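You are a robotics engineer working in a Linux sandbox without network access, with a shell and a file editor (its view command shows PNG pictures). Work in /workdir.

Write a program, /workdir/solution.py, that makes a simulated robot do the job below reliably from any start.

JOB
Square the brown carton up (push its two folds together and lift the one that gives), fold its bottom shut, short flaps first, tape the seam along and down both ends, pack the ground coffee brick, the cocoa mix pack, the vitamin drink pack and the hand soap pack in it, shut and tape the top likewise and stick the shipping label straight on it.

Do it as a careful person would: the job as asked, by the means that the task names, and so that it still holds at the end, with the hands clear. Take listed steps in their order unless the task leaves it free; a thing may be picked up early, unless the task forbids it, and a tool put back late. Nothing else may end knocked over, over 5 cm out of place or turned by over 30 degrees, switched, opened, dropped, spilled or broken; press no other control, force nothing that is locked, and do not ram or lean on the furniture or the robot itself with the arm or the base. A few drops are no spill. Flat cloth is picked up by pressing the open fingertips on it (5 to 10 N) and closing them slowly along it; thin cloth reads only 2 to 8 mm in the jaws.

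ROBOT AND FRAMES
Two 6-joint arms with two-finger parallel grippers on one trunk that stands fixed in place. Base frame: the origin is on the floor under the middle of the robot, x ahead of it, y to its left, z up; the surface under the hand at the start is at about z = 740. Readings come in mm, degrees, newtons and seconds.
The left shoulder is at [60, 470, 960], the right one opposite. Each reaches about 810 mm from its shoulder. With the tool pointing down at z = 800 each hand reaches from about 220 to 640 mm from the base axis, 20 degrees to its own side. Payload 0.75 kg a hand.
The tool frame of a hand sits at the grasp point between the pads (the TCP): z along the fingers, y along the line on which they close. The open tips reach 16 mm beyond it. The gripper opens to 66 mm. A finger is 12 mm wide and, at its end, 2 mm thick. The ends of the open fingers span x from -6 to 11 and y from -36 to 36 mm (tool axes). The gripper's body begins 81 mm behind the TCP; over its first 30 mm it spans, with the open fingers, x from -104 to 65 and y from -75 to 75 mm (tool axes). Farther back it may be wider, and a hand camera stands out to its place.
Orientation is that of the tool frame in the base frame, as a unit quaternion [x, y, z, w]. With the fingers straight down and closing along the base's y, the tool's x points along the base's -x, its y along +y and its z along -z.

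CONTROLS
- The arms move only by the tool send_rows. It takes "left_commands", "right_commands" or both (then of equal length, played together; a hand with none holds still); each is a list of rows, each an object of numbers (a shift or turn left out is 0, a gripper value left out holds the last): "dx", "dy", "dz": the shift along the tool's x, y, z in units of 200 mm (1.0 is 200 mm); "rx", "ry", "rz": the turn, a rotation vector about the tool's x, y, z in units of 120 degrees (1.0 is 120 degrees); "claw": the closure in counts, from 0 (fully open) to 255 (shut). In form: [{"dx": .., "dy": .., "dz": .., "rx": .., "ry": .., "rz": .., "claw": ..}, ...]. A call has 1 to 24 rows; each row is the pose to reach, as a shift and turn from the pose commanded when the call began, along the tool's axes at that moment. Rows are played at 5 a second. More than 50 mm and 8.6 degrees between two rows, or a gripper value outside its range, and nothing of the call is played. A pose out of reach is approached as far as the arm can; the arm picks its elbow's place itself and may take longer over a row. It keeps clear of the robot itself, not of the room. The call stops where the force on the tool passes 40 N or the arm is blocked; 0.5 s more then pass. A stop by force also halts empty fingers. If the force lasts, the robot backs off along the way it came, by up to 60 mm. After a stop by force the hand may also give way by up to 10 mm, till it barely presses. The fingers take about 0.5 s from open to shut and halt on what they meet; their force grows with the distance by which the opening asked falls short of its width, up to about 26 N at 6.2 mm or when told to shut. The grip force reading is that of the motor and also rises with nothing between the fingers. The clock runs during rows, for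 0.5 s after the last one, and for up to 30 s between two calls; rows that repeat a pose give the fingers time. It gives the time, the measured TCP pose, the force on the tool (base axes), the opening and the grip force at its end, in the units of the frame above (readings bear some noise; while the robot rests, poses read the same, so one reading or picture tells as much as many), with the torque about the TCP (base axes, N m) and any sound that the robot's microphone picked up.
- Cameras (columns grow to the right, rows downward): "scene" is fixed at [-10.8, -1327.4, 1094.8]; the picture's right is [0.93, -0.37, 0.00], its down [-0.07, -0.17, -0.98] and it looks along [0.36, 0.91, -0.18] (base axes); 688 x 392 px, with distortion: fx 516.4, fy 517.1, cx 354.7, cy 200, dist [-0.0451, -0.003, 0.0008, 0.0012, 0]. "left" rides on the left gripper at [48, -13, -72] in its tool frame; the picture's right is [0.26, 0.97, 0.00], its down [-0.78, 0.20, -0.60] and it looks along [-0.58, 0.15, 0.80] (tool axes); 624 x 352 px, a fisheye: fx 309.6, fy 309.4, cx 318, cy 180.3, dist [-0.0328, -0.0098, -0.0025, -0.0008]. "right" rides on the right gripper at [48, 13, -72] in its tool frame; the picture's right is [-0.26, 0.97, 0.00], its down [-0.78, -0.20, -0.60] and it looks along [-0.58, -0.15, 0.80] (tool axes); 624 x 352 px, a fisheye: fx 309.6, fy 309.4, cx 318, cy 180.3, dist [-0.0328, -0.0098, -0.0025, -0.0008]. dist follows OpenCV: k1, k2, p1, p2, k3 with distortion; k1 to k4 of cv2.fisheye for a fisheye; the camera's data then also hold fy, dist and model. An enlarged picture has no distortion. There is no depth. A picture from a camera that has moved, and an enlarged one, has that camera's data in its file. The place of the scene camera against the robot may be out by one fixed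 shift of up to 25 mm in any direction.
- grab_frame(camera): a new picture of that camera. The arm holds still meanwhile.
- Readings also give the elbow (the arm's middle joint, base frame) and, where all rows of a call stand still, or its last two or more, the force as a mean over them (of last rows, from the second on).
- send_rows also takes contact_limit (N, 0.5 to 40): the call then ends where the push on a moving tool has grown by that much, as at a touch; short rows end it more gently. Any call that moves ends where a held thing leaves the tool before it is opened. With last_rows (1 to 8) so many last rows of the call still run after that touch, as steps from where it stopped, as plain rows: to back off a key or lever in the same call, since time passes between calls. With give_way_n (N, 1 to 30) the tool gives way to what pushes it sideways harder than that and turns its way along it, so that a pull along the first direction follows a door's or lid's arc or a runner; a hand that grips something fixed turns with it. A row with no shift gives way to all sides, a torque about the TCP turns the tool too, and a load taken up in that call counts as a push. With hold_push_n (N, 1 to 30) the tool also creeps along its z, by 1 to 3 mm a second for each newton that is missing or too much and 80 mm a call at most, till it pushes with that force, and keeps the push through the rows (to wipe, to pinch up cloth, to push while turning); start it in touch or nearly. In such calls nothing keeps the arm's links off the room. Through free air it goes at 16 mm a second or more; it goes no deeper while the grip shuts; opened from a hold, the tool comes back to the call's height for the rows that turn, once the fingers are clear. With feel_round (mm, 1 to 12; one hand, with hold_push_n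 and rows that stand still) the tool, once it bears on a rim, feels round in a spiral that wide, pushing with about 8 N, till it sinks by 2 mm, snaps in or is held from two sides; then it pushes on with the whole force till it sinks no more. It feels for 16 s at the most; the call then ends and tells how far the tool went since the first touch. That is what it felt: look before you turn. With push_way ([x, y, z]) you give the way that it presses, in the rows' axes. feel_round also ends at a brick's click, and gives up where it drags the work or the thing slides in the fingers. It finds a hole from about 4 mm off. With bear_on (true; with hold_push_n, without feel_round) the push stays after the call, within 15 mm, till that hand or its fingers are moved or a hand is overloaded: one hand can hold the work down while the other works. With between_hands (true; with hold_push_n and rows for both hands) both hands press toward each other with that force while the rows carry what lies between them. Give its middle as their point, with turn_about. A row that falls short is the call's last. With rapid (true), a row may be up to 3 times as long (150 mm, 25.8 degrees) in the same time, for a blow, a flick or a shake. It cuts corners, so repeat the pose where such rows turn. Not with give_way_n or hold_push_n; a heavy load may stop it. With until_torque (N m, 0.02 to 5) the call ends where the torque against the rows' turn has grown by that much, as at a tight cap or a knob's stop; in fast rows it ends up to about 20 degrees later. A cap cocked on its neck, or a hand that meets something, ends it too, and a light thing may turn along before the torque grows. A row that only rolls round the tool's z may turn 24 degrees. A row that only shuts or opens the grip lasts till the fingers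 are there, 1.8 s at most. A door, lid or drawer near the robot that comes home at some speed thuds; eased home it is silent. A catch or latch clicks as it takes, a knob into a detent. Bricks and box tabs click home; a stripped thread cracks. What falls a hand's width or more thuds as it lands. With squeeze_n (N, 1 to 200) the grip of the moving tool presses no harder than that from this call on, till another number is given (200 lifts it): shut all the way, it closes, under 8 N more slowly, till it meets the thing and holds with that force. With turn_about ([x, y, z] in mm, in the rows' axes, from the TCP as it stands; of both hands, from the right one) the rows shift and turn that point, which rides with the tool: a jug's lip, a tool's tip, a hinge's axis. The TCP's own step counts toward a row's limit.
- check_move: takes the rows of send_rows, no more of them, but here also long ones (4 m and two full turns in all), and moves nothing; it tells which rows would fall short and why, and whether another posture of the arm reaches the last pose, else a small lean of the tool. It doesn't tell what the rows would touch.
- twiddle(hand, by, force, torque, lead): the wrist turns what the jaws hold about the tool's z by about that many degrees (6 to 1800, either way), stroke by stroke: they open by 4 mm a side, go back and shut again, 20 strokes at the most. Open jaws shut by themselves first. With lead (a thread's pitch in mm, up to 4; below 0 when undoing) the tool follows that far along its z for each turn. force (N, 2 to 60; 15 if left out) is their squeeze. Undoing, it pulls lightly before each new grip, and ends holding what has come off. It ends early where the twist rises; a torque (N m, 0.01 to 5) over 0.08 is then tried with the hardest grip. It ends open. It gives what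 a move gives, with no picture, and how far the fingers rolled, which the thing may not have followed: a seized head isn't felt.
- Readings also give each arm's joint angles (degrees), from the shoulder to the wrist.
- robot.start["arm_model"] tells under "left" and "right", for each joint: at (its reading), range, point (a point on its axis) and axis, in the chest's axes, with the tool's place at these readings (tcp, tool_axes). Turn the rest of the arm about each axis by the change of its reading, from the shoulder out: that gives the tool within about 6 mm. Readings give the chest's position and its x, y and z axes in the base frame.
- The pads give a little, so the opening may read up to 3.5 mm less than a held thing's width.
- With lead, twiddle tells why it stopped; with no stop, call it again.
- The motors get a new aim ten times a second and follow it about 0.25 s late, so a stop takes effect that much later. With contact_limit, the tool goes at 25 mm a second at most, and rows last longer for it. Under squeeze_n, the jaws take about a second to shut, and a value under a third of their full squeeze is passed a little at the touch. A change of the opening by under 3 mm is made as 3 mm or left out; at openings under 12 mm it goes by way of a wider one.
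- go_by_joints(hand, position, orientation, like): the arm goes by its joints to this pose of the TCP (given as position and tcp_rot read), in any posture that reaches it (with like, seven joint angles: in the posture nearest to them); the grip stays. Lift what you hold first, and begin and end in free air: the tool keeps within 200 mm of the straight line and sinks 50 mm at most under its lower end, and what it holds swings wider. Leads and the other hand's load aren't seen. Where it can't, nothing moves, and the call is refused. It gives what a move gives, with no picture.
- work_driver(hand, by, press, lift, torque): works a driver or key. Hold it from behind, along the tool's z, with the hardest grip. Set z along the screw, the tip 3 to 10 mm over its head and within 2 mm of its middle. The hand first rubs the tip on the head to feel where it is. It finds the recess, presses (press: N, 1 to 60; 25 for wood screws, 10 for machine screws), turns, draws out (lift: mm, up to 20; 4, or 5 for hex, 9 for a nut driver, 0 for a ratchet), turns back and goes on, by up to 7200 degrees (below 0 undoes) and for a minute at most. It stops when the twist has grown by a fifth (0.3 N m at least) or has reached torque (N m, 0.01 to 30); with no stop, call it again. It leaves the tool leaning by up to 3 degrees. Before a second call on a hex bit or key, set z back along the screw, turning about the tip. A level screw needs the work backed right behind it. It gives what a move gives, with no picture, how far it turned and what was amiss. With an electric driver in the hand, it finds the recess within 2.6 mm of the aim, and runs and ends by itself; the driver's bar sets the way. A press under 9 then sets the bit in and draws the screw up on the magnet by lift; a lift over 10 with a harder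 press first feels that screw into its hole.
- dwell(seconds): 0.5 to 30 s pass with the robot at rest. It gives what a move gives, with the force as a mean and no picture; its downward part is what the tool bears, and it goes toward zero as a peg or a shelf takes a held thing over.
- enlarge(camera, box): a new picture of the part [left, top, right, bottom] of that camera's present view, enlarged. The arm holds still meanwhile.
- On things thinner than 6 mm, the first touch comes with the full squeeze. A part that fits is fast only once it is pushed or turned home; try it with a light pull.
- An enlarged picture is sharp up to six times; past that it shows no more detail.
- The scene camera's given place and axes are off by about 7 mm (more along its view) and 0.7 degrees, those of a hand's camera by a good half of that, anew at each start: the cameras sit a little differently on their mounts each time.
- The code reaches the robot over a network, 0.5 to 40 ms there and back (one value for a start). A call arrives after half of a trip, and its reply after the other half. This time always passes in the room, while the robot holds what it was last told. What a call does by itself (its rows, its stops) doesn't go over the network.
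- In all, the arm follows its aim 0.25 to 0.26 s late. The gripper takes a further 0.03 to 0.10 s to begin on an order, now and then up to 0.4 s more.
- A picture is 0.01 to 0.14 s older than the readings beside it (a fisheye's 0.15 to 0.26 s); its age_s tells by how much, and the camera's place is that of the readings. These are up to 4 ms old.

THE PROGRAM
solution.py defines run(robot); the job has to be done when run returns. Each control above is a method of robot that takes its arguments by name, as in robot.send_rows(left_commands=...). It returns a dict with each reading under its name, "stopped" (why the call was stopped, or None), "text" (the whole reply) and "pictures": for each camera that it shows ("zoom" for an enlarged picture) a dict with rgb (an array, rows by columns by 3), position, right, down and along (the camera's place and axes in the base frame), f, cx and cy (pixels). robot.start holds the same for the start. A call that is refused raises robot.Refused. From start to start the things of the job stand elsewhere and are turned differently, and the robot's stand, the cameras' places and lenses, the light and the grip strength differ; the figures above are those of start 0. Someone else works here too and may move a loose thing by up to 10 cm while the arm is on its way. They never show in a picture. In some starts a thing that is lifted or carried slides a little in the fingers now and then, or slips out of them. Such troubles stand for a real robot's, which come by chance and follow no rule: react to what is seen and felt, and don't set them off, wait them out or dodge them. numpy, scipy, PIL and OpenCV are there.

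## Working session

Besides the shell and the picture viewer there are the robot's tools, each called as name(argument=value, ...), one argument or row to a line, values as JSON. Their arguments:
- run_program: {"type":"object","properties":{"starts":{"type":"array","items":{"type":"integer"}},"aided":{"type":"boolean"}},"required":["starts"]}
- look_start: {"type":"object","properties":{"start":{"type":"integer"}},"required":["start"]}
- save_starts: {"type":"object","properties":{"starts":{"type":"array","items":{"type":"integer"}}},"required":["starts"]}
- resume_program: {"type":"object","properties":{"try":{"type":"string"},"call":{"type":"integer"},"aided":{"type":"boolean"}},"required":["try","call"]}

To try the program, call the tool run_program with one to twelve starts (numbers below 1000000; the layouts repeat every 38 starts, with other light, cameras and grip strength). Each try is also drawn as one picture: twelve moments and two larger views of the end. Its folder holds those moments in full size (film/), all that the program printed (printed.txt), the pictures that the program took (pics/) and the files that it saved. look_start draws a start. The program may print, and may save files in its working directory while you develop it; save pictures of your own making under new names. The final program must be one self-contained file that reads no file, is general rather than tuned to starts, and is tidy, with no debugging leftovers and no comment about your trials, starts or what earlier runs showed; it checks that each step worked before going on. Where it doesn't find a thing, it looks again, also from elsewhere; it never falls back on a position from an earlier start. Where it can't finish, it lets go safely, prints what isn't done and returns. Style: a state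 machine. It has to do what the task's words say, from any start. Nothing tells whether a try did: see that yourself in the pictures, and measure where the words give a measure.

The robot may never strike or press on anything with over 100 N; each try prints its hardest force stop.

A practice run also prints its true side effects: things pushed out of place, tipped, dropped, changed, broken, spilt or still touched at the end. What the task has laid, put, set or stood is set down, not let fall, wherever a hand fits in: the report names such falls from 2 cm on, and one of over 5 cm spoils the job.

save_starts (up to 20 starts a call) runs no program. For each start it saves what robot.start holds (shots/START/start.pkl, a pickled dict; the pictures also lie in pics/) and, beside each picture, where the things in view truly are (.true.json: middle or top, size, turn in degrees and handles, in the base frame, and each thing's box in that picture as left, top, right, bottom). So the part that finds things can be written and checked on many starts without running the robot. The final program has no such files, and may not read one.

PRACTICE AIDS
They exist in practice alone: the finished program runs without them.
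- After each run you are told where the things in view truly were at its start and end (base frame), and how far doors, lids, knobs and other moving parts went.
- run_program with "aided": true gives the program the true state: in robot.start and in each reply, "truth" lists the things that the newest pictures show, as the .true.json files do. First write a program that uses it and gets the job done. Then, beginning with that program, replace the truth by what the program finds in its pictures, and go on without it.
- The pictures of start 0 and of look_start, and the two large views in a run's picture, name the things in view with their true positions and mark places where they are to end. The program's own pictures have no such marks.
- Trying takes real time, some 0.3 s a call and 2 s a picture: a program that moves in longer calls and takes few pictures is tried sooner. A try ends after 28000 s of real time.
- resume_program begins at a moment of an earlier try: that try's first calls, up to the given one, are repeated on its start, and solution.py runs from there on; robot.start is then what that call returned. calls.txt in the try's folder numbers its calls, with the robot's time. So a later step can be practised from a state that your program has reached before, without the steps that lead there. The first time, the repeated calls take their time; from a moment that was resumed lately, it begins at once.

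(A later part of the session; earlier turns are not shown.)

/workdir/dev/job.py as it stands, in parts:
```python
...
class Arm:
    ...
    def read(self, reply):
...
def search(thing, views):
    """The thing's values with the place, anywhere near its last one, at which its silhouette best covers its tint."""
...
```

run_program(
  starts=[40,41,42,44,45,46,47,48],
  aided=true,
)

```text
start 40: the program ran to its end; ended at 1935 s after 1112 calls; force stops 0; side effects: none; picture: runs/116_start40/film.png
truly, at the start (base frame, mm): brown carton middle [406.0, -326.0, 742.0], turned -102.0 degrees; ground coffee brick middle [336.0, -91.0, 760.0], turned 156.0 degrees; brown carton inside top [363.0, -316.0, 818.0], turned -102.0 degrees; cocoa mix pack middle [331.0, 96.0, 758.0], turned -79.0 degrees; vitamin drink pack middle [446.0, -118.0, 755.0], turned -96.0 degrees; hand soap pack middle [454.0, 99.0, 755.0], turned -102.0 degrees; shipping label middle [537.0, -42.0, 815.0], turned -95.0 degrees; brown carton left wall middle [414.0, -291.0, 748.0], turned to 2.0 degrees (shut 90.0, open 0.0); brown carton back wall middle [375.0, -472.0, 751.0], turned to 178.0 degrees (shut 90.0, open 0.0); brown carton front top flap middle [493.0, -345.0, 742.0], turned to 0.0 degrees (shut 90.0, open 0.0); brown carton left top flap middle [497.0, -309.0, 748.0], turned to 0.0 degrees (shut 90.0, open 0.0); brown carton back top flap middle [461.0, -491.0, 751.0], turned to 0.0 degrees (shut 90.0, open 0.0); brown carton front bottom flap middle [320.0, -307.0, 742.0], turned to 0.0 degrees (shut 90.0, open 0.0); brown carton left bottom flap middle [331.0, -273.0, 748.0], turned to 0.0 degrees (shut 90.0, open 0.0); label feeder middle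 [563.0, -44.0, 777.0], turned -95.0 degrees; brown carton right wall middle [367.0, -507.0, 744.0], turned to 2.0 degrees (shut 90.0, open 0.0)
truly, at the end (base frame, mm): brown carton middle [387.0, -111.0, 792.0], turned -19.0 degrees; shipping label middle [380.0, -148.0, 845.0], turned -109.0 degrees; brown carton back top flap middle [355.0, -222.0, 843.0], turned to 90.0 degrees (shut 90.0, open 0.0); brown carton right top flap middle [434.0, -210.0, 839.0], turned to 90.0 degrees (shut 90.0, open 0.0); brown carton back wall middle [343.0, -258.0, 792.0], turned to 92.4 degrees (shut 90.0, open 0.0); brown carton right wall middle [471.0, -221.0, 792.0], turned to 87.6 degrees (shut 90.0, open 0.0); brown carton front top flap middle [375.0, -147.0, 843.0], turned to 90.3 degrees (shut 90.0, open 0.0); brown carton left top flap middle [296.0, -160.0, 839.0], turned to 90.0 degrees (shut 90.0, open 0.0); carton leaflet middle [697.0, -427.0, 873.0], turned -86.0 degrees; brown carton back bottom flap middle [355.0, -222.0, 742.0], turned to 90.0 degrees (shut 90.0, open 0.0); brown carton left wall middle [259.0, -149.0, 792.0], turned to 87.6 degrees (shut 90.0, open 0.0); brown carton front bottom flap middle [375.0, -147.0, 742.0], turned to 90.0 degrees (shut 90.0, open 0.0); red tape gun middle [389.0, -715.0, 769.0], turned -9.0 degrees
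truly, parts that move: brown carton left wall turns from 90 (shut) to 0 (open) degrees: 2 at the start, 2 to 135 on the way, 87.6 at the end; brown carton back wall turns from 90 (shut) to 0 (open) degrees: 178 at the start, 45 to 178 on the way, 92.4 at the end; brown carton front top flap turns from 90 (shut) to 0 (open) degrees: 0 at the start, -63.3 to 90.3 on the way, 90.3 at the end; brown carton left top flap turns from 90 (shut) to 0 (open) degrees: 0 at the start, 0 to 132.2 on the way, 90 at the end; brown carton back top flap turns from 90 (shut) to 0 (open) degrees: 0 at the start, -63.6 to 90.5 on the way, 90 at the end; brown carton front bottom flap turns from 90 (shut) to 0 (open) degrees: 0 at the start, -60.7 to 90.3 on the way, 90 at the end; brown carton left bottom flap turns from 90 (shut) to 0 (open) degrees: 0 at the start, 0 to 131.6 on the way, 89.7 at the end; brown carton right wall turns from 90 (shut) to 0 (open) degrees: 2 at the start, 2 to 135 on the way, 87.6 at the end

start 41: the program ran to its end; ended at 1466 s after 852 calls; force stops 0; side effects: none; picture: runs/116_start41/film.png
truly, at the start (base frame, mm): brown carton middle [420.0, -185.0, 742.0], turned -90.0 degrees; ground coffee brick middle [315.0, 70.0, 760.0], turned 140.0 degrees; brown carton inside top [375.0, -185.0, 818.0], turned -90.0 degrees; cocoa mix pack middle [320.0, 167.0, 758.0], turned -4.0 degrees; vitamin drink pack middle [447.0, -21.0, 755.0], turned -7.0 degrees; hand soap pack middle [457.0, 192.0, 755.0], turned -129.0 degrees; shipping label middle [545.0, 50.0, 815.0], turned -90.0 degrees; brown carton left bottom flap middle [335.0, -150.0, 748.0], turned to 0.0 degrees (shut 90.0, open 0.0); brown carton front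 bottom flap middle [331.0, -185.0, 742.0], turned to 0.0 degrees (shut 90.0, open 0.0); brown carton left wall middle [420.0, -150.0, 748.0], turned to 2.0 degrees (shut 90.0, open 0.0); label feeder middle [571.0, 50.0, 777.0], turned -90.0 degrees; brown carton back bottom flap middle [331.0, -335.0, 751.0], turned to 0.0 degrees (shut 90.0, open 0.0); brown carton back wall middle [420.0, -335.0, 751.0], turned to 178.0 degrees (shut 90.0, open 0.0); brown carton left top flap middle [505.0, -150.0, 748.0], turned to 0.0 degrees (shut 90.0, open 0.0); brown carton right bottom flap middle [335.0, -370.0, 744.0], turned to -0.0 degrees (shut 90.0, open 0.0); brown carton front top flap middle [509.0, -185.0, 742.0], turned to 0.0 degrees (shut 90.0, open 0.0)
truly, at the end (base frame, mm): brown carton middle [382.0, -69.0, 792.0], turned -26.0 degrees; shipping label middle [371.0, -105.0, 845.0], turned -115.0 degrees; brown carton right top flap middle [417.0, -172.0, 839.0], turned to 90.0 degrees (shut 90.0, open 0.0); brown carton back top flap middle [337.0, -175.0, 843.0], turned to 89.8 degrees (shut 90.0, open 0.0); brown carton right wall middle [452.0, -188.0, 792.0], turned to 87.6 degrees (shut 90.0, open 0.0); brown carton back wall middle [321.0, -210.0, 792.0], turned to 92.4 degrees (shut 90.0, open 0.0); red tape gun middle [426.0, -589.0, 769.0], turned 7.0 degrees; brown carton front top flap middle [365.0, -103.0, 843.0], turned to 90.3 degrees (shut 90.0, open 0.0); brown carton left top flap middle [285.0, -106.0, 839.0], turned to 90.0 degrees (shut 90.0, open 0.0); brown carton back bottom flap middle [337.0, -175.0, 742.0], turned to 90.0 degrees (shut 90.0, open 0.0); brown carton front bottom flap middle [365.0, -103.0, 742.0], turned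 to 90.0 degrees (shut 90.0, open 0.0)
truly, parts that move: brown carton left bottom flap turns from 90 (shut) to 0 (open) degrees: 0 at the start, 0 to 135.4 on the way, 89.7 at the end; brown carton front bottom flap turns from 90 (shut) to 0 (open) degrees: 0 at the start, -53.9 to 90.3 on the way, 90 at the end; brown carton left wall turns from 90 (shut) to 0 (open) degrees: 2 at the start, 2 to 135.1 on the way, 87.6 at the end; brown carton back bottom flap turns from 90 (shut) to 0 (open) degrees: 0 at the start, -53.7 to 90.7 on the way, 90 at the end; brown carton back wall turns from 90 (shut) to 0 (open) degrees: 178 at the start, 45 to 178 on the way, 92.4 at the end; brown carton left top flap turns from 90 (shut) to 0 (open) degrees: 0 at the start, 0 to 132.4 on the way, 90 at the end; brown carton right bottom flap turns from 90 (shut) to 0 (open) degrees: -0 at the start, -0 to 137.3 on the way, 89.7 at the end; brown carton front top flap turns from 90 (shut) to 0 (open) degrees: 0 at the start, -64.2 to 90.3 on the way, 90.3 at the end

start 42: the program ran to its end; ended at 1541 s after 888 calls; force stops 0; side effects: none; picture: runs/116_start42/film.png
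truly, at the start (base frame, mm): brown carton middle [328.0, -158.0, 742.0], turned -72.0 degrees; ground coffee brick middle [342.0, 27.0, 760.0], turned -19.0 degrees; brown carton inside top [285.0, -172.0, 818.0], turned -72.0 degrees; cocoa mix pack middle [216.0, 130.0, 758.0], turned -87.0 degrees; vitamin drink pack middle [326.0, 227.0, 755.0], turned 149.0 degrees; hand soap pack middle [417.0, 125.0, 755.0], turned -6.0 degrees; shipping label middle [542.0, 40.0, 815.0], turned -83.0 degrees; brown carton back wall middle [374.0, -300.0, 751.0], turned to 178.0 degrees (shut 90.0, open 0.0); brown carton left wall middle [317.0, -124.0, 748.0], turned to 2.0 degrees (shut 90.0, open 0.0); brown carton front top flap middle [412.0, -130.0, 742.0], turned to 0.0 degrees (shut 90.0, open 0.0); brown carton left top flap middle [398.0, -98.0, 748.0], turned to 0.0 degrees (shut 90.0, open 0.0); brown carton back top flap middle [459.0, -273.0, 751.0], turned to 0.0 degrees (shut 90.0, open 0.0); brown carton front bottom flap middle [243.0, -185.0, 742.0], turned to 0.0 degrees (shut 90.0, open 0.0); brown carton left bottom flap middle [236.0, -151.0, 748.0], turned to 0.0 degrees (shut 90.0, open 0.0); brown carton right wall middle [385.0, -334.0, 744.0], turned to 2.0 degrees (shut 90.0, open 0.0); brown carton back bottom flap middle [290.0, -328.0, 751.0], turned to 0.0 degrees (shut 90.0, open 0.0)
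truly, at the end (base frame, mm): brown carton middle [393.0, -83.0, 792.0], turned -18.0 degrees; shipping label middle [389.0, -118.0, 845.0], turned -108.0 degrees; brown carton back top flap middle [363.0, -194.0, 843.0], turned to 90.0 degrees (shut 90.0, open 0.0); brown carton right top flap middle [441.0, -181.0, 839.0], turned to 89.9 degrees (shut 90.0, open 0.0); red tape gun middle [433.0, -490.0, 769.0], turned 15.0 degrees; brown carton back wall middle [351.0, -230.0, 792.0], turned to 92.3 degrees (shut 90.0, open 0.0); brown carton right wall middle [478.0, -192.0, 792.0], turned to 87.7 degrees (shut 90.0, open 0.0); brown carton front top flap middle [381.0, -119.0, 843.0], turned to 90.2 degrees (shut 90.0, open 0.0); brown carton left top flap middle [302.0, -132.0, 839.0], turned to 89.9 degrees (shut 90.0, open 0.0); brown carton back bottom flap middle [363.0, -194.0, 742.0], turned to 90.0 degrees (shut 90.0, open 0.0); brown carton left wall middle [266.0, -122.0, 792.0], turned to 87.7 degrees (shut 90.0, open 0.0); brown carton front bottom flap middle [381.0, -119.0, 742.0], turned to 90.0 degrees (shut 90.0, open 0.0)
truly, parts that move: brown carton back wall turns from 90 (shut) to 0 (open) degrees: 178 at the start, 45 to 178 on the way, 92.3 at the end; brown carton left wall turns from 90 (shut) to 0 (open) degrees: 2 at the start, 2 to 135 on the way, 87.7 at the end; brown carton front top flap turns from 90 (shut) to 0 (open) degrees: 0 at the start, -67.3 to 90.3 on the way, 90.2 at the end; brown carton left top flap turns from 90 (shut) to 0 (open) degrees: 0 at the start, 0 to 130.8 on the way, 89.9 at the end; brown carton back top flap turns from 90 (shut) to 0 (open) degrees: 0 at the start, -67.7 to 90.5 on the way, 90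 at the end; brown carton front bottom flap turns from 90 (shut) to 0 (open) degrees: 0 at the start, -67.7 to 90.3 on the way, 90 at the end; brown carton left bottom flap turns from 90 (shut) to 0 (open) degrees: 0 at the start, 0 to 131.3 on the way, 89.7 at the end; brown carton right wall turns from 90 (shut) to 0 (open) degrees: 2 at the start, 2 to 135 on the way, 87.7 at the end

start 44: the program ran to its end; ended at 1346 s after 796 calls; force stops 0; side effects: none; picture: runs/116_start44/film.png
truly, at the start (base frame, mm): brown carton middle [450.0, -263.0, 742.0], turned -78.0 degrees; ground coffee brick middle [326.0, -60.0, 760.0], turned 19.0 degrees; brown carton inside top [406.0, -272.0, 818.0], turned -78.0 degrees; cocoa mix pack middle [316.0, 46.0, 758.0], turned -158.0 degrees; vitamin drink pack middle [435.0, 65.0, 755.0], turned 141.0 degrees; hand soap pack middle [317.0, 169.0, 755.0], turned 8.0 degrees; shipping label middle [589.0, -33.0, 815.0], turned -122.0 degrees; brown carton back wall middle [481.0, -409.0, 751.0], turned to 178.0 degrees (shut 90.0, open 0.0); brown carton back bottom flap middle [394.0, -428.0, 751.0], turned to 0.0 degrees (shut 90.0, open 0.0); brown carton back top flap middle [568.0, -391.0, 751.0], turned to 0.0 degrees (shut 90.0, open 0.0); brown carton front bottom flap middle [363.0, -281.0, 742.0], turned to 0.0 degrees (shut 90.0, open 0.0); brown carton left wall middle [442.0, -228.0, 748.0], turned to 2.0 degrees (shut 90.0, open 0.0); brown carton left bottom flap middle [359.0, -246.0, 748.0], turned to 0.0 degrees (shut 90.0, open 0.0); brown carton front top flap middle [536.0, -244.0, 742.0], turned to 0.0 degrees (shut 90.0, open 0.0); brown carton left top flap middle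 [525.0, -211.0, 748.0], turned to 0.0 degrees (shut 90.0, open 0.0); red tape gun middle [529.0, -656.0, 769.0], turned 9.0 degrees
truly, at the end (base frame, mm): brown carton middle [378.0, -5.0, 792.0], turned -18.0 degrees; shipping label middle [589.0, -33.0, 815.0], turned -122.0 degrees; red tape gun middle [565.0, -306.0, 767.0], turned 123.0 degrees; brown carton back top flap middle [347.0, -124.0, 866.0], turned to 52.9 degrees (shut 90.0, open 0.0); brown carton right top flap middle [428.0, -103.0, 840.0], turned to 88.8 degrees (shut 90.0, open 0.0); brown carton back wall middle [338.0, -153.0, 792.0], turned to 92.5 degrees (shut 90.0, open 0.0); brown carton right wall middle [464.0, -113.0, 792.0], turned to 87.5 degrees (shut 90.0, open 0.0); brown carton front top flap middle [369.0, -34.0, 866.0], turned to 53.0 degrees (shut 90.0, open 0.0); brown carton left top flap middle [288.0, -55.0, 840.0], turned to 88.8 degrees (shut 90.0, open 0.0)
truly, parts that move: brown carton back wall turns from 90 (shut) to 0 (open) degrees: 178 at the start, 45 to 178 on the way, 92.5 at the end; brown carton back bottom flap turns from 90 (shut) to 0 (open) degrees: 0 at the start, -66.6 to 90.7 on the way, 90 at the end; brown carton back top flap turns from 90 (shut) to 0 (open) degrees: 0 at the start, -64.3 to 90.5 on the way, 52.9 at the end; brown carton front bottom flap turns from 90 (shut) to 0 (open) degrees: 0 at the start, -65.6 to 90.3 on the way, 90 at the end; brown carton left wall turns from 90 (shut) to 0 (open) degrees: 2 at the start, 2 to 135 on the way, 87.5 at the end; brown carton left bottom flap turns from 90 (shut) to 0 (open) degrees: 0 at the start, 0 to 132.6 on the way, 89.7 at the end; brown carton front top flap turns from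 90 (shut) to 0 (open) degrees: 0 at the start, -63.8 to 90.3 on the way, 53 at the end; brown carton left top flap turns from 90 (shut) to 0 (open) degrees: 0 at the start, 0 to 129.4 on the way, 88.8 at the end

start 45: the program ran to its end; ended at 1383 s after 785 calls; force stops 0; side effects: none; picture: runs/116_start45/film.png
truly, at the start (base frame, mm): brown carton middle [384.0, -114.0, 742.0], turned -75.0 degrees; ground coffee brick middle [351.0, 131.0, 760.0], turned -41.0 degrees; brown carton inside top [341.0, -125.0, 818.0], turned -75.0 degrees; cocoa mix pack middle [363.0, 274.0, 758.0], turned -157.0 degrees; vitamin drink pack middle [486.0, 156.0, 755.0], turned 175.0 degrees; hand soap pack middle [556.0, 236.0, 755.0], turned 24.0 degrees; shipping label middle [651.0, 111.0, 815.0], turned -103.0 degrees; brown carton left bottom flap middle [293.0, -102.0, 748.0], turned to 0.0 degrees (shut 90.0, open 0.0); brown carton left wall middle [375.0, -80.0, 748.0], turned to 2.0 degrees (shut 90.0, open 0.0); brown carton front bottom flap middle [299.0, -137.0, 742.0], turned to 0.0 degrees (shut 90.0, open 0.0); brown carton left top flap middle [457.0, -58.0, 748.0], turned to 0.0 degrees (shut 90.0, open 0.0); brown carton back bottom flap middle [337.0, -281.0, 751.0], turned to 0.0 degrees (shut 90.0, open 0.0); brown carton back wall middle [423.0, -258.0, 751.0], turned to 178.0 degrees (shut 90.0, open 0.0); brown carton front top flap middle [470.0, -91.0, 742.0], turned to 0.0 degrees (shut 90.0, open 0.0); brown carton right bottom flap middle [350.0, -314.0, 744.0], turned to -0.0 degrees (shut 90.0, open 0.0); brown carton right wall middle [432.0, -293.0, 744.0], turned to 2.0 degrees (shut 90.0, open 0.0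)
truly, at the end (base frame, mm): brown carton middle [406.0, 9.0, 792.0], turned -17.0 degrees; shipping label middle [401.0, -30.0, 845.0], turned -107.0 degrees; red tape gun middle [487.0, -518.0, 769.0], turned 5.0 degrees; brown carton back top flap middle [378.0, -103.0, 843.0], turned to 89.9 degrees (shut 90.0, open 0.0); brown carton back wall middle [367.0, -139.0, 792.0], turned to 92.4 degrees (shut 90.0, open 0.0); brown carton right top flap middle [456.0, -88.0, 839.0], turned to 90.0 degrees (shut 90.0, open 0.0); brown carton right wall middle [493.0, -98.0, 792.0], turned to 87.6 degrees (shut 90.0, open 0.0); brown carton front top flap middle [395.0, -27.0, 843.0], turned to 90.3 degrees (shut 90.0, open 0.0); brown carton left top flap middle [317.0, -42.0, 839.0], turned to 90.0 degrees (shut 90.0, open 0.0); brown carton back bottom flap middle [378.0, -103.0, 742.0], turned to 90.0 degrees (shut 90.0, open 0.0)
truly, parts that move: brown carton left bottom flap turns from 90 (shut) to 0 (open) degrees: 0 at the start, 0 to 133.2 on the way, 89.7 at the end; brown carton left wall turns from 90 (shut) to 0 (open) degrees: 2 at the start, 2 to 135 on the way, 87.6 at the end; brown carton front bottom flap turns from 90 (shut) to 0 (open) degrees: 0 at the start, -54.3 to 90.3 on the way, 90 at the end; brown carton left top flap turns from 90 (shut) to 0 (open) degrees: 0 at the start, 0 to 130.3 on the way, 90 at the end; brown carton back bottom flap turns from 90 (shut) to 0 (open) degrees: 0 at the start, -53.9 to 90.7 on the way, 90 at the end; brown carton back wall turns from 90 (shut) to 0 (open) degrees: 178 at the start, 45 to 178 on the way, 92.4 at the end; brown carton front top flap turns from 90 (shut) to 0 (open) degrees: 0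 at the start, -63.3 to 90.3 on the way, 90.3 at the end; brown carton right bottom flap turns from 90 (shut) to 0 (open) degrees: -0 at the start, -0 to 135 on the way, 89.7 at the end

start 46: the program ran to its end; ended at 1361 s after 789 calls; force stops 0; side effects: none; picture: runs/116_start46/film.png
truly, at the start (base frame, mm): ground coffee brick middle [313.0, 79.0, 760.0], turned -5.0 degrees; brown carton inside top [438.0, -108.0, 818.0], turned -116.0 degrees; cocoa mix pack middle [305.0, 197.0, 758.0], turned 96.0 degrees; vitamin drink pack middle [424.0, 95.0, 755.0], turned -67.0 degrees; hand soap pack middle [556.0, 200.0, 755.0], turned -63.0 degrees; shipping label middle [582.0, 77.0, 815.0], turned -92.0 degrees; brown carton back bottom flap middle [332.0, -223.0, 751.0], turned to 0.0 degrees (shut 90.0, open 0.0); brown carton front bottom flap middle [398.0, -88.0, 742.0], turned to 0.0 degrees (shut 90.0, open 0.0); brown carton left bottom flap middle [417.0, -59.0, 748.0], turned to 0.0 degrees (shut 90.0, open 0.0); brown carton back wall middle [411.0, -262.0, 751.0], turned to 178.0 degrees (shut 90.0, open 0.0); brown carton left wall middle [494.0, -97.0, 748.0], turned to 2.0 degrees (shut 90.0, open 0.0); brown carton back top flap middle [491.0, -302.0, 751.0], turned to 0.0 degrees (shut 90.0, open 0.0); brown carton front top flap middle [557.0, -168.0, 742.0], turned to 0.0 degrees (shut 90.0, open 0.0); brown carton left top flap middle [570.0, -134.0, 748.0], turned to 0.0 degrees (shut 90.0, open 0.0); label feeder middle [608.0, 76.0, 777.0], turned -92.0 degrees
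truly, at the end (base frame, mm): brown carton middle [400.0, -16.0, 792.0], turned -18.0 degrees; brown carton inside top [376.0, -89.0, 748.0], turned -18.0 degrees; shipping label middle [394.0, -53.0, 845.0], turned -108.0 degrees; red tape gun middle [452.0, -554.0, 769.0], turned 31.0 degrees; brown carton back top flap middle [370.0, -127.0, 843.0], turned to 89.9 degrees (shut 90.0, open 0.0); brown carton right top flap middle [449.0, -114.0, 839.0], turned to 90.0 degrees (shut 90.0, open 0.0); brown carton back wall middle [358.0, -163.0, 792.0], turned to 92.4 degrees (shut 90.0, open 0.0); brown carton right wall middle [485.0, -125.0, 792.0], turned to 87.6 degrees (shut 90.0, open 0.0); brown carton front top flap middle [388.0, -52.0, 843.0], turned to 90.3 degrees (shut 90.0, open 0.0); brown carton left top flap middle [310.0, -65.0, 839.0], turned to 90.0 degrees (shut 90.0, open 0.0); carton leaflet middle [785.0, -313.0, 873.0], turned -74.0 degrees
truly, parts that move: brown carton back bottom flap turns from 90 (shut) to 0 (open) degrees: 0 at the start, -53.1 to 90.7 on the way, 90 at the end; brown carton front bottom flap turns from 90 (shut) to 0 (open) degrees: 0 at the start, -53.6 to 90.3 on the way, 90 at the end; brown carton left bottom flap turns from 90 (shut) to 0 (open) degrees: 0 at the start, 0 to 129.8 on the way, 89.7 at the end; brown carton back wall turns from 90 (shut) to 0 (open) degrees: 178 at the start, 45 to 178 on the way, 92.4 at the end; brown carton left wall turns from 90 (shut) to 0 (open) degrees: 2 at the start, 2 to 135 on the way, 87.6 at the end; brown carton back top flap turns from 90 (shut) to 0 (open) degrees: 0 at the start, -72 to 90.5 on the way, 89.9 at the end; brown carton front top flap turns from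 90 (shut) to 0 (open) degrees: 0 at the start, -72.7 to 90.3 on the way, 90.3 at the end; brown carton left top flap turns from 90 (shut) to 0 (open) degrees: 0 at the start, 0 to 128 on the way, 90 at the end

start 47: the program ran to its end; ended at 406 s after 225 calls; force stops 1, the hardest at 40 N; side effects: none; picture: runs/116_start47/film.png
truly, at the start (base frame, mm): brown carton middle [468.0, -40.0, 742.0], turned -77.0 degrees; ground coffee brick middle [324.0, 148.0, 760.0], turned -87.0 degrees; brown carton inside top [425.0, -50.0, 818.0], turned -77.0 degrees; cocoa mix pack middle [317.0, 331.0, 758.0], turned 101.0 degrees; vitamin drink pack middle [435.0, 164.0, 755.0], turned -99.0 degrees; hand soap pack middle [412.0, 307.0, 755.0], turned -136.0 degrees; shipping label middle [552.0, 178.0, 815.0], turned -72.0 degrees; brown carton left bottom flap middle [378.0, -25.0, 748.0], turned to 0.0 degrees (shut 90.0, open 0.0); brown carton front bottom flap middle [381.0, -60.0, 742.0], turned to 0.0 degrees (shut 90.0, open 0.0); brown carton left wall middle [460.0, -6.0, 748.0], turned to 2.0 degrees (shut 90.0, open 0.0); label feeder middle [576.0, 187.0, 777.0], turned -72.0 degrees; brown carton back bottom flap middle [415.0, -206.0, 751.0], turned to 0.0 degrees (shut 90.0, open 0.0); brown carton right bottom flap middle [426.0, -239.0, 744.0], turned to -0.0 degrees (shut 90.0, open 0.0); brown carton left top flap middle [543.0, 13.0, 748.0], turned to 0.0 degrees (shut 90.0, open 0.0); brown carton back wall middle [501.0, -186.0, 751.0], turned to 178.0 degrees (shut 90.0, open 0.0); brown carton front top flap middle [555.0, -21.0, 742.0], turned to 0.0 degrees (shut 90.0, open 0.0)
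truly, at the end (base frame, mm): brown carton middle [328.0, 85.0, 742.0], turned -85.0 degrees; ground coffee brick middle [522.0, 360.0, 760.0], turned -30.0 degrees; cocoa mix pack middle [319.0, 348.0, 758.0], turned 97.0 degrees; vitamin drink pack middle [400.0, 466.0, 755.0], turned -29.0 degrees; hand soap pack middle [412.0, 307.0, 755.0], turned -136.0 degrees; shipping label middle [552.0, 178.0, 815.0], turned -72.0 degrees; red tape gun middle [463.0, -422.0, 769.0], turned 14.0 degrees; brown carton left top flap middle [405.0, 172.0, 812.0], turned to 0.0 degrees (shut 90.0, open 0.0); label feeder middle [576.0, 187.0, 777.0], turned -72.0 degrees; brown carton left bottom flap middle [236.0, 156.0, 812.0], turned to 0.0 degrees (shut 90.0, open 0.0); brown carton back top flap middle [423.0, 29.0, 881.0], turned to 0.1 degrees (shut 90.0, open 0.0); brown carton back wall middle [334.0, 20.0, 881.0], turned to 115.5 degrees (shut 90.0, open 0.0); brown carton right top flap middle [426.0, -51.0, 810.0], turned to -0.0 degrees (shut 90.0, open 0.0); brown carton right wall middle [342.0, -59.0, 811.0], turned to 64.5 degrees (shut 90.0, open 0.0); brown carton front top flap middle [417.0, 93.0, 742.0], turned to 0.0 degrees (shut 90.0, open 0.0)
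truly, parts that move: brown carton left bottom flap turns from 90 (shut) to 0 (open) degrees: 0 at the start, 0 to 0 on the way, 0 at the end; brown carton front bottom flap turns from 90 (shut) to 0 (open) degrees: 0 at the start, 0 to 0.1 on the way, 0 at the end; brown carton left wall turns from 90 (shut) to 0 (open) degrees: 2 at the start, 2 to 122.4 on the way, 64.5 at the end; brown carton back bottom flap turns from 90 (shut) to 0 (open) degrees: 0 at the start, 0 to 0.1 on the way, 0.1 at the end; brown carton right bottom flap turns from 90 (shut) to 0 (open) degrees: -0 at the start, -0 to -0 on the way, -0 at the end; brown carton left top flap turns from 90 (shut) to 0 (open) degrees: 0 at the start, 0 to 0 on the way, 0 at the end; brown carton back wall turns from 90 (shut) to 0 (open) degrees: 178 at the start, 57.6 to 178 on the way, 115.5 at the end; brown carton front top flap turns from 90 (shut) to 0 (open) degrees: 0 at the start, 0 to 0.1 on the way, 0 at the end

start 48: the program ran to its end; ended at 1410 s after 808 calls; force stops 0; side effects: none; picture: runs/116_start48/film.png
truly, at the start (base frame, mm): brown carton middle [501.0, -207.0, 742.0], turned -92.0 degrees; ground coffee brick middle [343.0, -38.0, 760.0], turned 64.0 degrees; brown carton inside top [457.0, -205.0, 818.0], turned -92.0 degrees; cocoa mix pack middle [369.0, 133.0, 758.0], turned -84.0 degrees; vitamin drink pack middle [469.0, 3.0, 755.0], turned 89.0 degrees; hand soap pack middle [564.0, 131.0, 755.0], turned 123.0 degrees; shipping label middle [563.0, -11.0, 815.0], turned -85.0 degrees; brown carton front bottom flap middle [412.0, -204.0, 742.0], turned to 0.0 degrees (shut 90.0, open 0.0); brown carton left bottom flap middle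 [417.0, -169.0, 748.0], turned to 0.0 degrees (shut 90.0, open 0.0); brown carton back bottom flap middle [407.0, -354.0, 751.0], turned to 0.0 degrees (shut 90.0, open 0.0); brown carton left wall middle [502.0, -172.0, 748.0], turned to 2.0 degrees (shut 90.0, open 0.0); brown carton back wall middle [496.0, -357.0, 751.0], turned to 178.0 degrees (shut 90.0, open 0.0); brown carton left top flap middle [587.0, -174.0, 748.0], turned to 0.0 degrees (shut 90.0, open 0.0); brown carton front top flap middle [590.0, -210.0, 742.0], turned to 0.0 degrees (shut 90.0, open 0.0); brown carton back top flap middle [585.0, -360.0, 751.0], turned to 0.0 degrees (shut 90.0, open 0.0); label feeder middle [589.0, -9.0, 777.0], turned -85.0 degrees
truly, at the end (base frame, mm): brown carton middle [380.0, -83.0, 792.0], turned -18.0 degrees; brown carton inside top [357.0, -156.0, 748.0], turned -18.0 degrees; shipping label middle [376.0, -123.0, 845.0], turned -107.0 degrees; brown carton back top flap middle [351.0, -194.0, 843.0], turned to 90.0 degrees (shut 90.0, open 0.0); brown carton right top flap middle [429.0, -180.0, 839.0], turned to 90.0 degrees (shut 90.0, open 0.0); brown carton back wall middle [339.0, -231.0, 792.0], turned to 92.4 degrees (shut 90.0, open 0.0); brown carton right wall middle [466.0, -191.0, 792.0], turned to 87.6 degrees (shut 90.0, open 0.0); red tape gun middle [456.0, -589.0, 769.0], turned 29.0 degrees; brown carton front top flap middle [368.0, -119.0, 843.0], turned to 90.3 degrees (shut 90.0, open 0.0); brown carton left top flap middle [290.0, -133.0, 839.0], turned to 90.0 degrees (shut 90.0, open 0.0); brown carton left wall middle [253.0, -123.0, 792.0], turned to 87.6 degrees (shut 90.0, open 0.0); brown carton front bottom flap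 middle [368.0, -119.0, 742.0], turned to 90.0 degrees (shut 90.0, open 0.0)
truly, parts that move: brown carton front bottom flap turns from 90 (shut) to 0 (open) degrees: 0 at the start, -68.2 to 90.3 on the way, 90 at the end; brown carton left bottom flap turns from 90 (shut) to 0 (open) degrees: 0 at the start, 0 to 133.5 on the way, 89.7 at the end; brown carton back bottom flap turns from 90 (shut) to 0 (open) degrees: 0 at the start, -67.5 to 90.7 on the way, 90 at the end; brown carton left wall turns from 90 (shut) to 0 (open) degrees: 2 at the start, 2 to 135 on the way, 87.6 at the end; brown carton back wall turns from 90 (shut) to 0 (open) degrees: 178 at the start, 45 to 178 on the way, 92.4 at the end; brown carton left top flap turns from 90 (shut) to 0 (open) degrees: 0 at the start, 0 to 128.9 on the way, 90 at the end; brown carton front top flap turns from 90 (shut) to 0 (open) degrees: 0 at the start, -63.5 to 90.3 on the way, 90.3 at the end; brown carton back top flap turns from 90 (shut) to 0 (open) degrees: 0 at the start, -63.7 to 90.3 on the way, 90 at the end
```

```bash
cd /workdir && python3 an/sum.py 116 22
```

```text
== 116_start40 calls 1089 t 1899 make_room6 slide_car4 square_up1 fold_shor6 tape_seam5 turn_over1 fetch_pac4 clear_way2
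  [280 t=503 FETCH_GUN]
  slide 6 -5
  [301 t=531 TAPE_SEAM]
  slide 7 6
  [344 t=615 PUT_GUN_BACK]
  slide 9 -1
  [358 t=640 CHECK_TAPE]
  The tape has a gap at the far end
  [380 t=676 FETCH_GUN]
  slide 6 -5
  [401 t=703 TAPE_SEAM]
  slide 7 3
  [445 t=788 PUT_GUN_BACK]
  slide 8 -6
  [458 t=812 CHECK_TAPE]
  The tape has a gap at the far end
  [480 t=850 FETCH_GUN]
  slide 6 -4
  [502 t=878 TAPE_SEAM]
  slide 6 -4
  [546 t=962 PUT_GUN_BACK]
  slide 6 -5
== 116_start41 calls 829 t 1432 make_room7 recover2 slide_car3 square_up1 fold_shor6 tape_seam2 turn_over1 fetch_pac4 clear_way3
  [56 t=114 MAKE_ROOM]
  62 see cocoa  BAD 0/59 by [0,0,0] err[-56,30,-1]
  [62 t=122 MAKE_ROOM]
  ! 72 stopped in row 6 (left hand): the held thing left the tool; the commanded pose is now the measured one
  MAKE_ROOM: stopped in row 6 (left hand): the held thing left the tool; the commanded pose is now the measured one
  [119 t=200 MAKE_ROOM]
  137 see vitami BAD 12/55 by [-1,0,1,0,3,0] err[-3,-2,11]
  [193 t=326 CHECK_SQUARE]
  199 insp 0.75 tube [330,-149,-82,84,0,0,0,0] err [1,-19,0,6,0,0,0,0]
  [290 t=507 FETCH_GUN]
  slide 7 -7
  [311 t=534 TAPE_SEAM]
  slide 7 -4
  [357 t=619 PUT_GUN_BACK]
  slide 8 -9
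  [658 t=1150 FETCH_GUN]
  slide 4 -3
  [679 t=1177 TAPE_SEAM]
  slide 3 -2
  [727 t=1264 PUT_GUN_BACK]
  slide 6 -6
  ! 733 stopped in row 8 (right hand): the held thing left the tool; the commanded pose is now the measured one
== 116_start42 calls 865 t 1505 make_room5 slide_car3 square_up1 fold_shor6 tape_seam3 turn_over1 fetch_pac4 clear_way2
  [112 t=193 SLIDE_CARTON]
  115 see carton 72/76 by [-2,5,-4,0,0,0,0,0] err[-12,38,-2]
  [125 t=215 SLIDE_CARTON]
  128 see carton 71/77 by [-2,3,0,0,0,0,0,0] err[5,40,-13]
  [154 t=264 CHECK_SQUARE]
  160 insp 0.76 tube [330,-136,-85,82,0,0,0,0] err [2,22,-13,4,0,0,0,0]
  [248 t=447 FETCH_GUN]
  slide 4 -3
  [268 t=473 TAPE_SEAM]
  slide 3 -2
  [317 t=558 PUT_GUN_BACK]
  slide 6 -5
  [611 t=1084 FETCH_GUN]
  slide 5 -6
  [631 t=1110 TAPE_SEAM]
  slide 5 -6
  [676 t=1193 PUT_GUN_BACK]
  slide 5 -9
  [689 t=1216 CHECK_TAPE]
  The tape has a gap at the seam
  [712 t=1255 FETCH_GUN]
  slide 4 -4
== 116_start44 calls 793 t 1340 make_room6 slide_car3 square_up1 fold_shor6 tape_seam2 turn_over1 fetch_pac5 recover5
  [187 t=311 CHECK_SQUARE]
  193 insp 0.76 tube [356,-151,-80,84,0,0,0,0] err [3,-19,0,6,0,0,0,0]
  [281 t=499 FETCH_GUN]
  slide 6 -7
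  [302 t=528 TAPE_SEAM]
  slide 5 -6
  [347 t=614 PUT_GUN_BACK]
  slide 7 -10
  [533 t=950 FETCH_PACK]
  536 see hand s BAD 0/46 by [0,0,0] err[77,16,0]
  [647 t=1147 FETCH_GUN]
  slide 5 -7
  [668 t=1174 TAPE_SEAM]
  ! 672 stopped in row 15 (right hand): the held thing left the tool; the commanded pose is now the measured one
  TAPE_SEAM: stopped in row 15 (right hand): the held thing left the tool; the commanded pose is now the measured one
  [679 t=1197 PUT_GUN_BACK]
  PUT_GUN_BACK: the tape gun is not to be seen
  [703 t=1227 PUT_GUN_BACK]
  PUT_GUN_BACK: the tape gun is not to be seen
  [727 t=1258 PUT_GUN_BACK]
  PUT_GUN_BACK: the tape gun is not to be seen
  [751 t=1288 PUT_GUN_BACK]
== 116_start45 calls 762 t 1346 make_room4 slide_car3 square_up1 fold_shor6 tape_seam2 turn_over1 fetch_pac4 clear_way1
  [240 t=434 FETCH_GUN]
  slide 3 2
  [262 t=469 TAPE_SEAM]
  slide 2 9
  [313 t=558 PUT_GUN_BACK]
  slide 5 2
  [614 t=1104 FETCH_GUN]
  slide 0 0
  [635 t=1132 TAPE_SEAM]
  slide -1 8
  [693 t=1231 PUT_GUN_BACK]
  slide -1 -2
  [762 t=1346 PRESS_LABEL]
  The job is done.
== 116_start46 calls 766 t 1325 make_room4 slide_car4 square_up1 fold_shor6 tape_seam2 turn_over1 fetch_pac4 clear_way2
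  [259 t=457 FETCH_GUN]
  slide 0 0
  [280 t=484 TAPE_SEAM]
  slide -3 2
  [332 t=571 PUT_GUN_BACK]
  slide 1 -2
  [617 t=1081 FETCH_GUN]
  slide 0 0
  [638 t=1108 TAPE_SEAM]
  slide -3 2
  [688 t=1195 PUT_GUN_BACK]
  slide -2 -3
  [766 t=1325 PRESS_LABEL]
  The job is done.
== 116_start47 calls 220 t 394 make_room3 slide_car4 square_up6 recover4
  [91 t=170 SLIDE_CARTON]
  94 see carton 84/88 by [-1,1,1,0,0,0,0,0] err[-148,-36,13]
  [104 t=192 SLIDE_CARTON]
  107 see carton 70/80 by [0,1,0,0,0,0,0,0] err[-117,-32,-8]
  [113 t=204 SLIDE_CARTON]
  116 see carton 71/72 by [-3,0,1,0,0,0,0,0] err[-123,-51,-7]
  [116 t=207 SQUARE_UP]
  ! 138 stopped in row 3 (left hand): the force on the tool passed its limit at 40 N (the readings are from after the stop); the commanded
  SQUARE_UP: stopped in row 3 (left hand): the force on the tool passed its limit at 40 N (the readings are from after the stop); the commanded pose is 
  [145 t=253 CHECK_SQUARE]
  151 see carton BAD 7/134 by [-41,49,11,0,0,0,0,0] err[-164,-2,4]
  151 see carton BAD 24/158 by [12,-41,-2,17,0,0,0,0] err[-110,-91,-9]
  151 see carton 142/158 by [-9,62,0,-21,0,0,0,0] err[-131,11,-7]
  151 see carton 143/158 by [-9,62,0,6,0,0,0,0] err[-131,11,-7]
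  151 see carton BAD 9/135 by [-40,48,11,0,0,0,0,0] err[-163,-2,4]
  151 insp 0.86 tube [337,-29,-84,34,0,0,0,0] err [-131,11,-7,0,0,0,0,0]
  [171 t=299 CHECK_SQUARE]
  177 insp 0.82 tube [328,78,-85,67,0,0,0,0] err [-140,118,-8,3,0,0,0,0]
  [177 t=306 SQUARE_UP]
  SQUARE_UP: the right arm cannot reach [329.  72. 865.]
  [185 t=327 CHECK_SQUARE]
  191 insp 0.82 tube [328,80,-85,66,0,0,0,0] err [-140,120,-8,2,0,0,0,0]
== 116_start48 calls 785 t 1375 make_room6 slide_car4 square_up1 fold_shor6 tape_seam2 turn_over1 fetch_pac4 clear_way2
  [186 t=318 CHECK_SQUARE]
  192 insp 0.76 tube [347,-143,-87,83,0,0,0,0] err [1,-17,0,5,0,0,0,0]
  [281 t=506 FETCH_GUN]
  slide 0 0
  [302 t=533 TAPE_SEAM]
  slide -2 4
  [346 t=615 PUT_GUN_BACK]
  slide 2 -1
  [637 t=1135 FETCH_GUN]
  slide 0 0
  [658 t=1162 TAPE_SEAM]
  slide -2 3
  [702 t=1243 PUT_GUN_BACK]
  slide 2 -2
  [785 t=1375 PRESS_LABEL]
  The job is done.
```

```bash
cd /workdir && python3 - <<'EOF'
s=open('an/sum.py').read()
s=s.replace("""        if re.match(r'\\s+\\d+ see',l):""","""        if l.startswith('   slide') and max(abs(int(x)) for x in l.split()[1:])<13: continue
        if re.match(r'\\s+\\d+ see carton \\d',l) or (' insp ' in l and ' tube ' in l and 'SQUARE' in (st or 'SQUARE') and int(l.split('[')[1].split(',')[3])>75): continue
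        if re.match(r'\\s+\\d+ see',l):""")
open('an/sum.py','w').write(s)
EOF
for s in 40 41 42; do python3 an/sum.py 116_start$s 30; done; grep -v "see \|insp" runs/116_start40/out.txt | awk '/^301 /,/^358 /' | cut -c1-130
```

```text
== 116_start40 calls 1089 t 1899 make_room6 slide_car4 square_up1 fold_shor6 tape_seam5 turn_over1 fetch_pac4 clear_way2
  [358 t=640 CHECK_TAPE]
  The tape has a gap at the far end
  [458 t=812 CHECK_TAPE]
  The tape has a gap at the far end
  [559 t=986 CHECK_TAPE]
  The tape has a gap at the far end
  [1089 t=1899 PRESS_LABEL]
  Not done: taping the bottom
== 116_start41 calls 829 t 1432 make_room7 recover2 slide_car3 square_up1 fold_shor6 tape_seam2 turn_over1 fetch_pac4 clear_way3
  [56 t=114 MAKE_ROOM]
  62 see cocoa  BAD 0/59 by [0,0,0] err[-56,30,-1]
  [62 t=122 MAKE_ROOM]
  ! 72 stopped in row 6 (left hand): the held thing left the tool; the commanded pose is now the measured one
  MAKE_ROOM: stopped in row 6 (left hand): the held thing left the tool; the commanded pose is now the measured one
  [119 t=200 MAKE_ROOM]
  137 see vitami BAD 12/55 by [-1,0,1,0,3,0] err[-3,-2,11]
  [727 t=1264 PUT_GUN_BACK]
  ! 733 stopped in row 8 (right hand): the held thing left the tool; the commanded pose is now the measured one
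  PUT_GUN_BACK: stopped in row 8 (right hand): the held thing left the tool; the commanded pose is now the measured one
  [829 t=1432 PRESS_LABEL]
  The job is done.
== 116_start42 calls 865 t 1505 make_room5 slide_car3 square_up1 fold_shor6 tape_seam3 turn_over1 fetch_pac4 clear_way2
  [689 t=1216 CHECK_TAPE]
  The tape has a gap at the seam
  [865 t=1505 PRESS_LABEL]
  The job is done.
301 t=531 TAPE_SEAM
  304 roller [252,-199,155] true [289,-211,134] tilt 68 lag [103,-386,-12] w21.8 box [4,-2,0,66]
  305 roller [106,-75,227] true [121,-35,240] tilt 71 lag [-37,-138,187] w21.8 box [4,-2,0,66]
  306 roller [135,2,38] true [134,48,35] tilt 80 lag [-1,1,6] w21.8 box [4,-2,0,66]
   slide 7 6
  309 roller [136,3,37] true [134,48,35] tilt 80 lag [-1,2,5] w21.8 box [4,-2,0,66]
  310 roller [135,1,33] true [135,48,31] tilt 80 lag [0,0,1] w21.8 box [4,-2,0,66]
   aim -45.0
  313 roller [136,1,30] true [135,3,24] tilt 80 lag [2,0,-2] w21.8 box [4,-2,0,66]
   aim -4.0
  316 roller [146,-2,-49] true [145,-3,-56] tilt 85 lag [2,-1,-1] w21.8 box [4,-2,0,66]
  317 roller [105,-5,-50] true [125,-5,-61] tilt 86 lag [6,-4,-1] w23.7 box [3,-2,0,66]
   ! 318 heard: rip
  318 roller [100,-3,-10] true [126,-7,-22] tilt 85 lag [5,-4,-1] w24.4 box [3,-2,0,66]
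  319 roller [113,3,31] true [114,-3,22] tilt 83 lag [-2,3,-4] w21.8 box [3,-2,0,66]
  320 roller [105,0,31] true [107,-3,22] tilt 82 lag [3,1,-5] w21.8 box [3,-2,0,66]
  321 roller [103,0,35] true [104,-5,25] tilt 82 lag [-1,0,-1] w21.8 box [3,-2,0,66]
   aim 5.0
  324 roller [104,-1,29] true [105,-1,19] tilt 82 lag [1,0,-1] w21.8 box [3,-2,0,66]
  325 roller [103,-1,23] true [105,-1,13] tilt 82 lag [0,-1,-1] w21.8 box [3,-2,0,66]
  326 roller [104,0,22] true [106,1,13] tilt 81 lag [0,-1,4] w21.8 box [3,-2,0,66]
   ! 327 heard: snap, rip
  327 roller [63,0,13] true [61,1,13] tilt 81 lag [-3,-1,3] w21.8 box [3,-2,0,66]
  328 l[-65,9,47] lag[0,0,-1] F[0,-1,-3] w66  T[368,-28,866] yaw 168 tilt 90 bB90 bT5 fB90 fT-2 lB90 lT1 lW87 rB90
  329 l[11,117,57] lag[-10,61,29] F[-5,3,-1] w0  T[368,-28,866] yaw 168 tilt 90 bB90 bT5 fB90 lB90 lT1 lW87 rB90
  330 l[21,53,31] lag[1,1,1] F[1,0,2] w0  T[368,-28,866] yaw 168 tilt 90 bB90 bT5 fB90 lB90 lT1 lW87 rB90
  331 l[17,53,2] lag[-2,1,-1] F[0,-1,23] w0  T[367,-33,866] yaw 168 tilt 90 bB90 bT5 fB90 fT-4 lB90 lT1 lW87 rB90
   ! 332 heard: rip, rip, rip
  332 roller [-119,-2,9] true [-120,2,9] tilt 69 lag [-3,-3,1] w21.8 box [4,-4,0,66]
  333 roller [-133,-1,7] true [-135,3,6] tilt 66 lag [-2,-1,-1] w21.8 box [4,-4,0,66]
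  334 roller [-140,0,-2] true [-143,3,-2] tilt 42 lag [0,0,3] w21.8 box [4,-4,0,66]
   ! 335 heard: rip
  335 roller [-117,1,4] true [-125,1,1] tilt 40 lag [0,0,6] w22.1 box [4,-4,0,66]
  336 roller [-137,0,-9] true [-144,0,-13] tilt 28 lag [1,-1,2] w22.1 box [4,-4,0,66]
  337 roller [-112,-3,-5] true [-125,-6,-17] tilt 30 lag [4,-1,3] w22.9 box [4,-4,0,66]
   ! 338 heard: rip, rip
  338 roller [-111,-4,-41] true [-125,-5,-55] tilt 31 lag [5,-1,2] w22.9 box [4,-4,0,66]
  339 roller [-109,-2,1] true [-124,-4,-14] tilt 31 lag [6,0,1] w23.1 box [4,-4,0,66]
  340 roller [-110,-4,-41] true [-126,-5,-58] tilt 32 lag [6,-1,2] w23.1 box [4,-4,0,66]
   ! 341 heard: snap
  341 roller [-111,-1,-45] true [-134,-3,-53] tilt 62 lag [5,0,2] w23.1 box [4,-4,0,66]
  342 roller [-149,0,82] true [-170,0,72] tilt 55 lag [1,0,1] w23.1 box [5,-3,0,66]
  343 l[21,78,62] lag[1,0,-2] F[1,0,-3] w0  T[368,-29,866] yaw 168 tilt 90 bB90 bT5 fB90 lB90 lT1 lW87 rB90
  344 l[-25,506,138] lag[1,-1,-1] F[5,-1,1] w0  T[368,-29,866] yaw 168 tilt 90 bB90 bT5 fB90 lB90 lT1 lW87 rB90
344 t=615 PUT_GUN_BACK
   slide 9 -1
358 t=640 CHECK_TAPE
```

```bash
cd /workdir && cat > an/tz.py <<'EOF'
import sys,glob,re
for d in sorted(glob.glob(f'/workdir/runs/{sys.argv[1]}*')):
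    txt=open(d+'/out.txt').read()
    for blk in re.split(r'\n\d+ t=\d+ TAPE_SEAM\n',txt)[1:]:
        nxt=re.split(r'\n\d+ t=\d+ (?:TURN_OVER|CLEAR_WAY|FETCH_GUN)',blk)[0]
        b=re.split(r'\n\d+ t=\d+ ',blk)[0]
        R=[([int(x) for x in m[1].split(',')],[int(x) for x in m[2].split(',')]) for m in re.finditer(r'roller \[(.*?)\] true \[(.*?)\]',b)]
        if len(R)<15: continue
        sl=re.search(r'slide (\S+)',b)[1]; aim=re.findall(r'aim (\S+)',b)
        i=[k for k,r in enumerate(R) if r[0][2]<-40 and r[0][0]>130][-1]
        far=' '.join(f'{r[0][2]}/{r[1][2]}' for r in R[i:i+4])
        near=' '.join(f'{r[1][2]}' for r in R[-9:-1])
        lat=' '.join(f'{r[1][1]}' for r in R[i+1:i+3]+R[-11:-10]+R[-6:-2:3])
        g=[min(map(int,x.split())) if len(x.split())>3 else x.replace('  ',' ').strip() for x in re.findall(r'gains \[(.*)\]',nxt)]
        print(d[-2:],'sl',sl,'aim',aim[0][:-2],'| far',far,'| near',near,'| lat',lat,'|',g)
EOF
python3 an/tz.py 116
```

```text
40 sl 7 aim -45 | far -49/-56 -50/-61 -10/-22 31/22 | near -2 1 -13 -17 -55 -14 -58 -53 | lat -5 -7 2 -6 -5 | ['6 1 18', '7 3 46', '57 52 55', 14]
40 sl 7 aim -38 | far -51/-58 -47/-60 -9/-23 33/22 | near -3 -12 -21 -23 -61 -21 -62 -55 | lat -28 -28 2 -2 -7 | ['6 1 16', '3 2 47', '53 52 59', 15]
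40 sl 6 aim -26 | far -47/-52 -47/-57 -11/-21 34/27 | near -4 2 -13 -21 -55 -16 -57 -51 | lat -28 -30 -1 -5 -10 | ['9 2 16', '4 2 47', '54 54 55', 15]
40 sl 6 aim -27 | far -47/-53 -48/-59 -10/-20 32/24 | near -3 3 -11 -24 -60 -18 -59 -49 | lat -24 -22 -1 -21 -32 | ['7 2 18', '7 1 51', '57 52 55', 16]
40 sl 6 aim -26 | far -46/-52 -46/-57 -9/-21 33/25 | near -3 -14 -21 -24 -55 -18 -56 -53 | lat 0 -3 -4 -19 -36 | ['29 60 62', '64 64 20', 12]
41 sl 7 aim -33 | far -46/-50 -50/-59 -10/-20 33/26 | near -5 -10 -18 -23 -60 -16 -62 -52 | lat -1 0 0 -9 -9 | ['20 27 45', '36 33 34', 11]
41 sl 3 aim -3 | far -50/-52 -46/-53 -8/-14 35/30 | near -4 -11 -18 -18 -56 -15 -58 -53 | lat 6 6 -4 -10 -11 | ['59 58 56', '39 36 40', 12]
42 sl 3 aim -6 | far -50/-51 -49/-56 -11/-18 31/27 | near -1 2 -12 -16 -51 -13 -53 -52 | lat -2 -5 0 -7 -7 | ['29 25 22', '58 55 55', 11]
42 sl 5 aim -26 | far -50/-52 -42/-49 -7/-14 36/32 | near -2 3 -9 -16 -52 -14 -54 -52 | lat 3 3 0 -5 -4 | ['58 57 57', '62 60 61', 0, 0]
42 sl 4 aim -10 | far -49/-51 -47/-54 -12/-19 31/28 | near -3 -9 -17 -20 -56 -17 -55 -54 | lat 7 4 4 -1 -2 | ['59 54 54', '63 62 63', 13]
44 sl 5 aim -30 | far -46/-49 -47/-56 -8/-16 34/29 | near -2 2 -10 -16 -52 -14 -56 -50 | lat -5 -3 2 -8 -10 | ['24 20 18', '39 39 38', 13]
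45 sl 2 aim 10 | far -49/-46 -49/-53 -11/-14 34/32 | near -4 -7 -12 -13 -49 -11 -54 -52 | lat 1 4 5 -2 -2 | ['49 58 56', '32 28 30', 14]
45 sl -1 aim 28 | far -47/-47 -45/-48 -8/-12 35/34 | near -3 4 -8 -16 -54 -13 -53 -52 | lat 7 8 0 -1 -5 | ['59 53 54', '34 28 27', 15]
46 sl -3 aim 28 | far -50/-48 -48/-52 -11/-16 34/33 | near 0 4 -7 -16 -53 -14 -55 -48 | lat 0 -1 1 -7 -11 | ['19 26 43', '40 41 39', 11]
46 sl -3 aim 27 | far -47/-46 -46/-48 -10/-13 34/34 | near 3 6 -5 -14 -52 -12 -52 -50 | lat 7 7 0 -4 -8 | ['52 50 50', '48 44 53', 18]
48 sl -2 aim 27 | far -46/-47 -46/-52 -8/-14 36/32 | near -4 -6 -14 -15 -55 -14 -55 -52 | lat 1 0 -1 -6 -5 | ['23 18 18', '37 33 33', 12]
48 sl -2 aim 27 | far -48/-48 -47/-52 -9/-14 36/33 | near -2 -1 -10 -12 -50 -9 -51 -50 | lat 4 4 0 -2 -3 | ['58 57 56', '46 45 40', 15]
```

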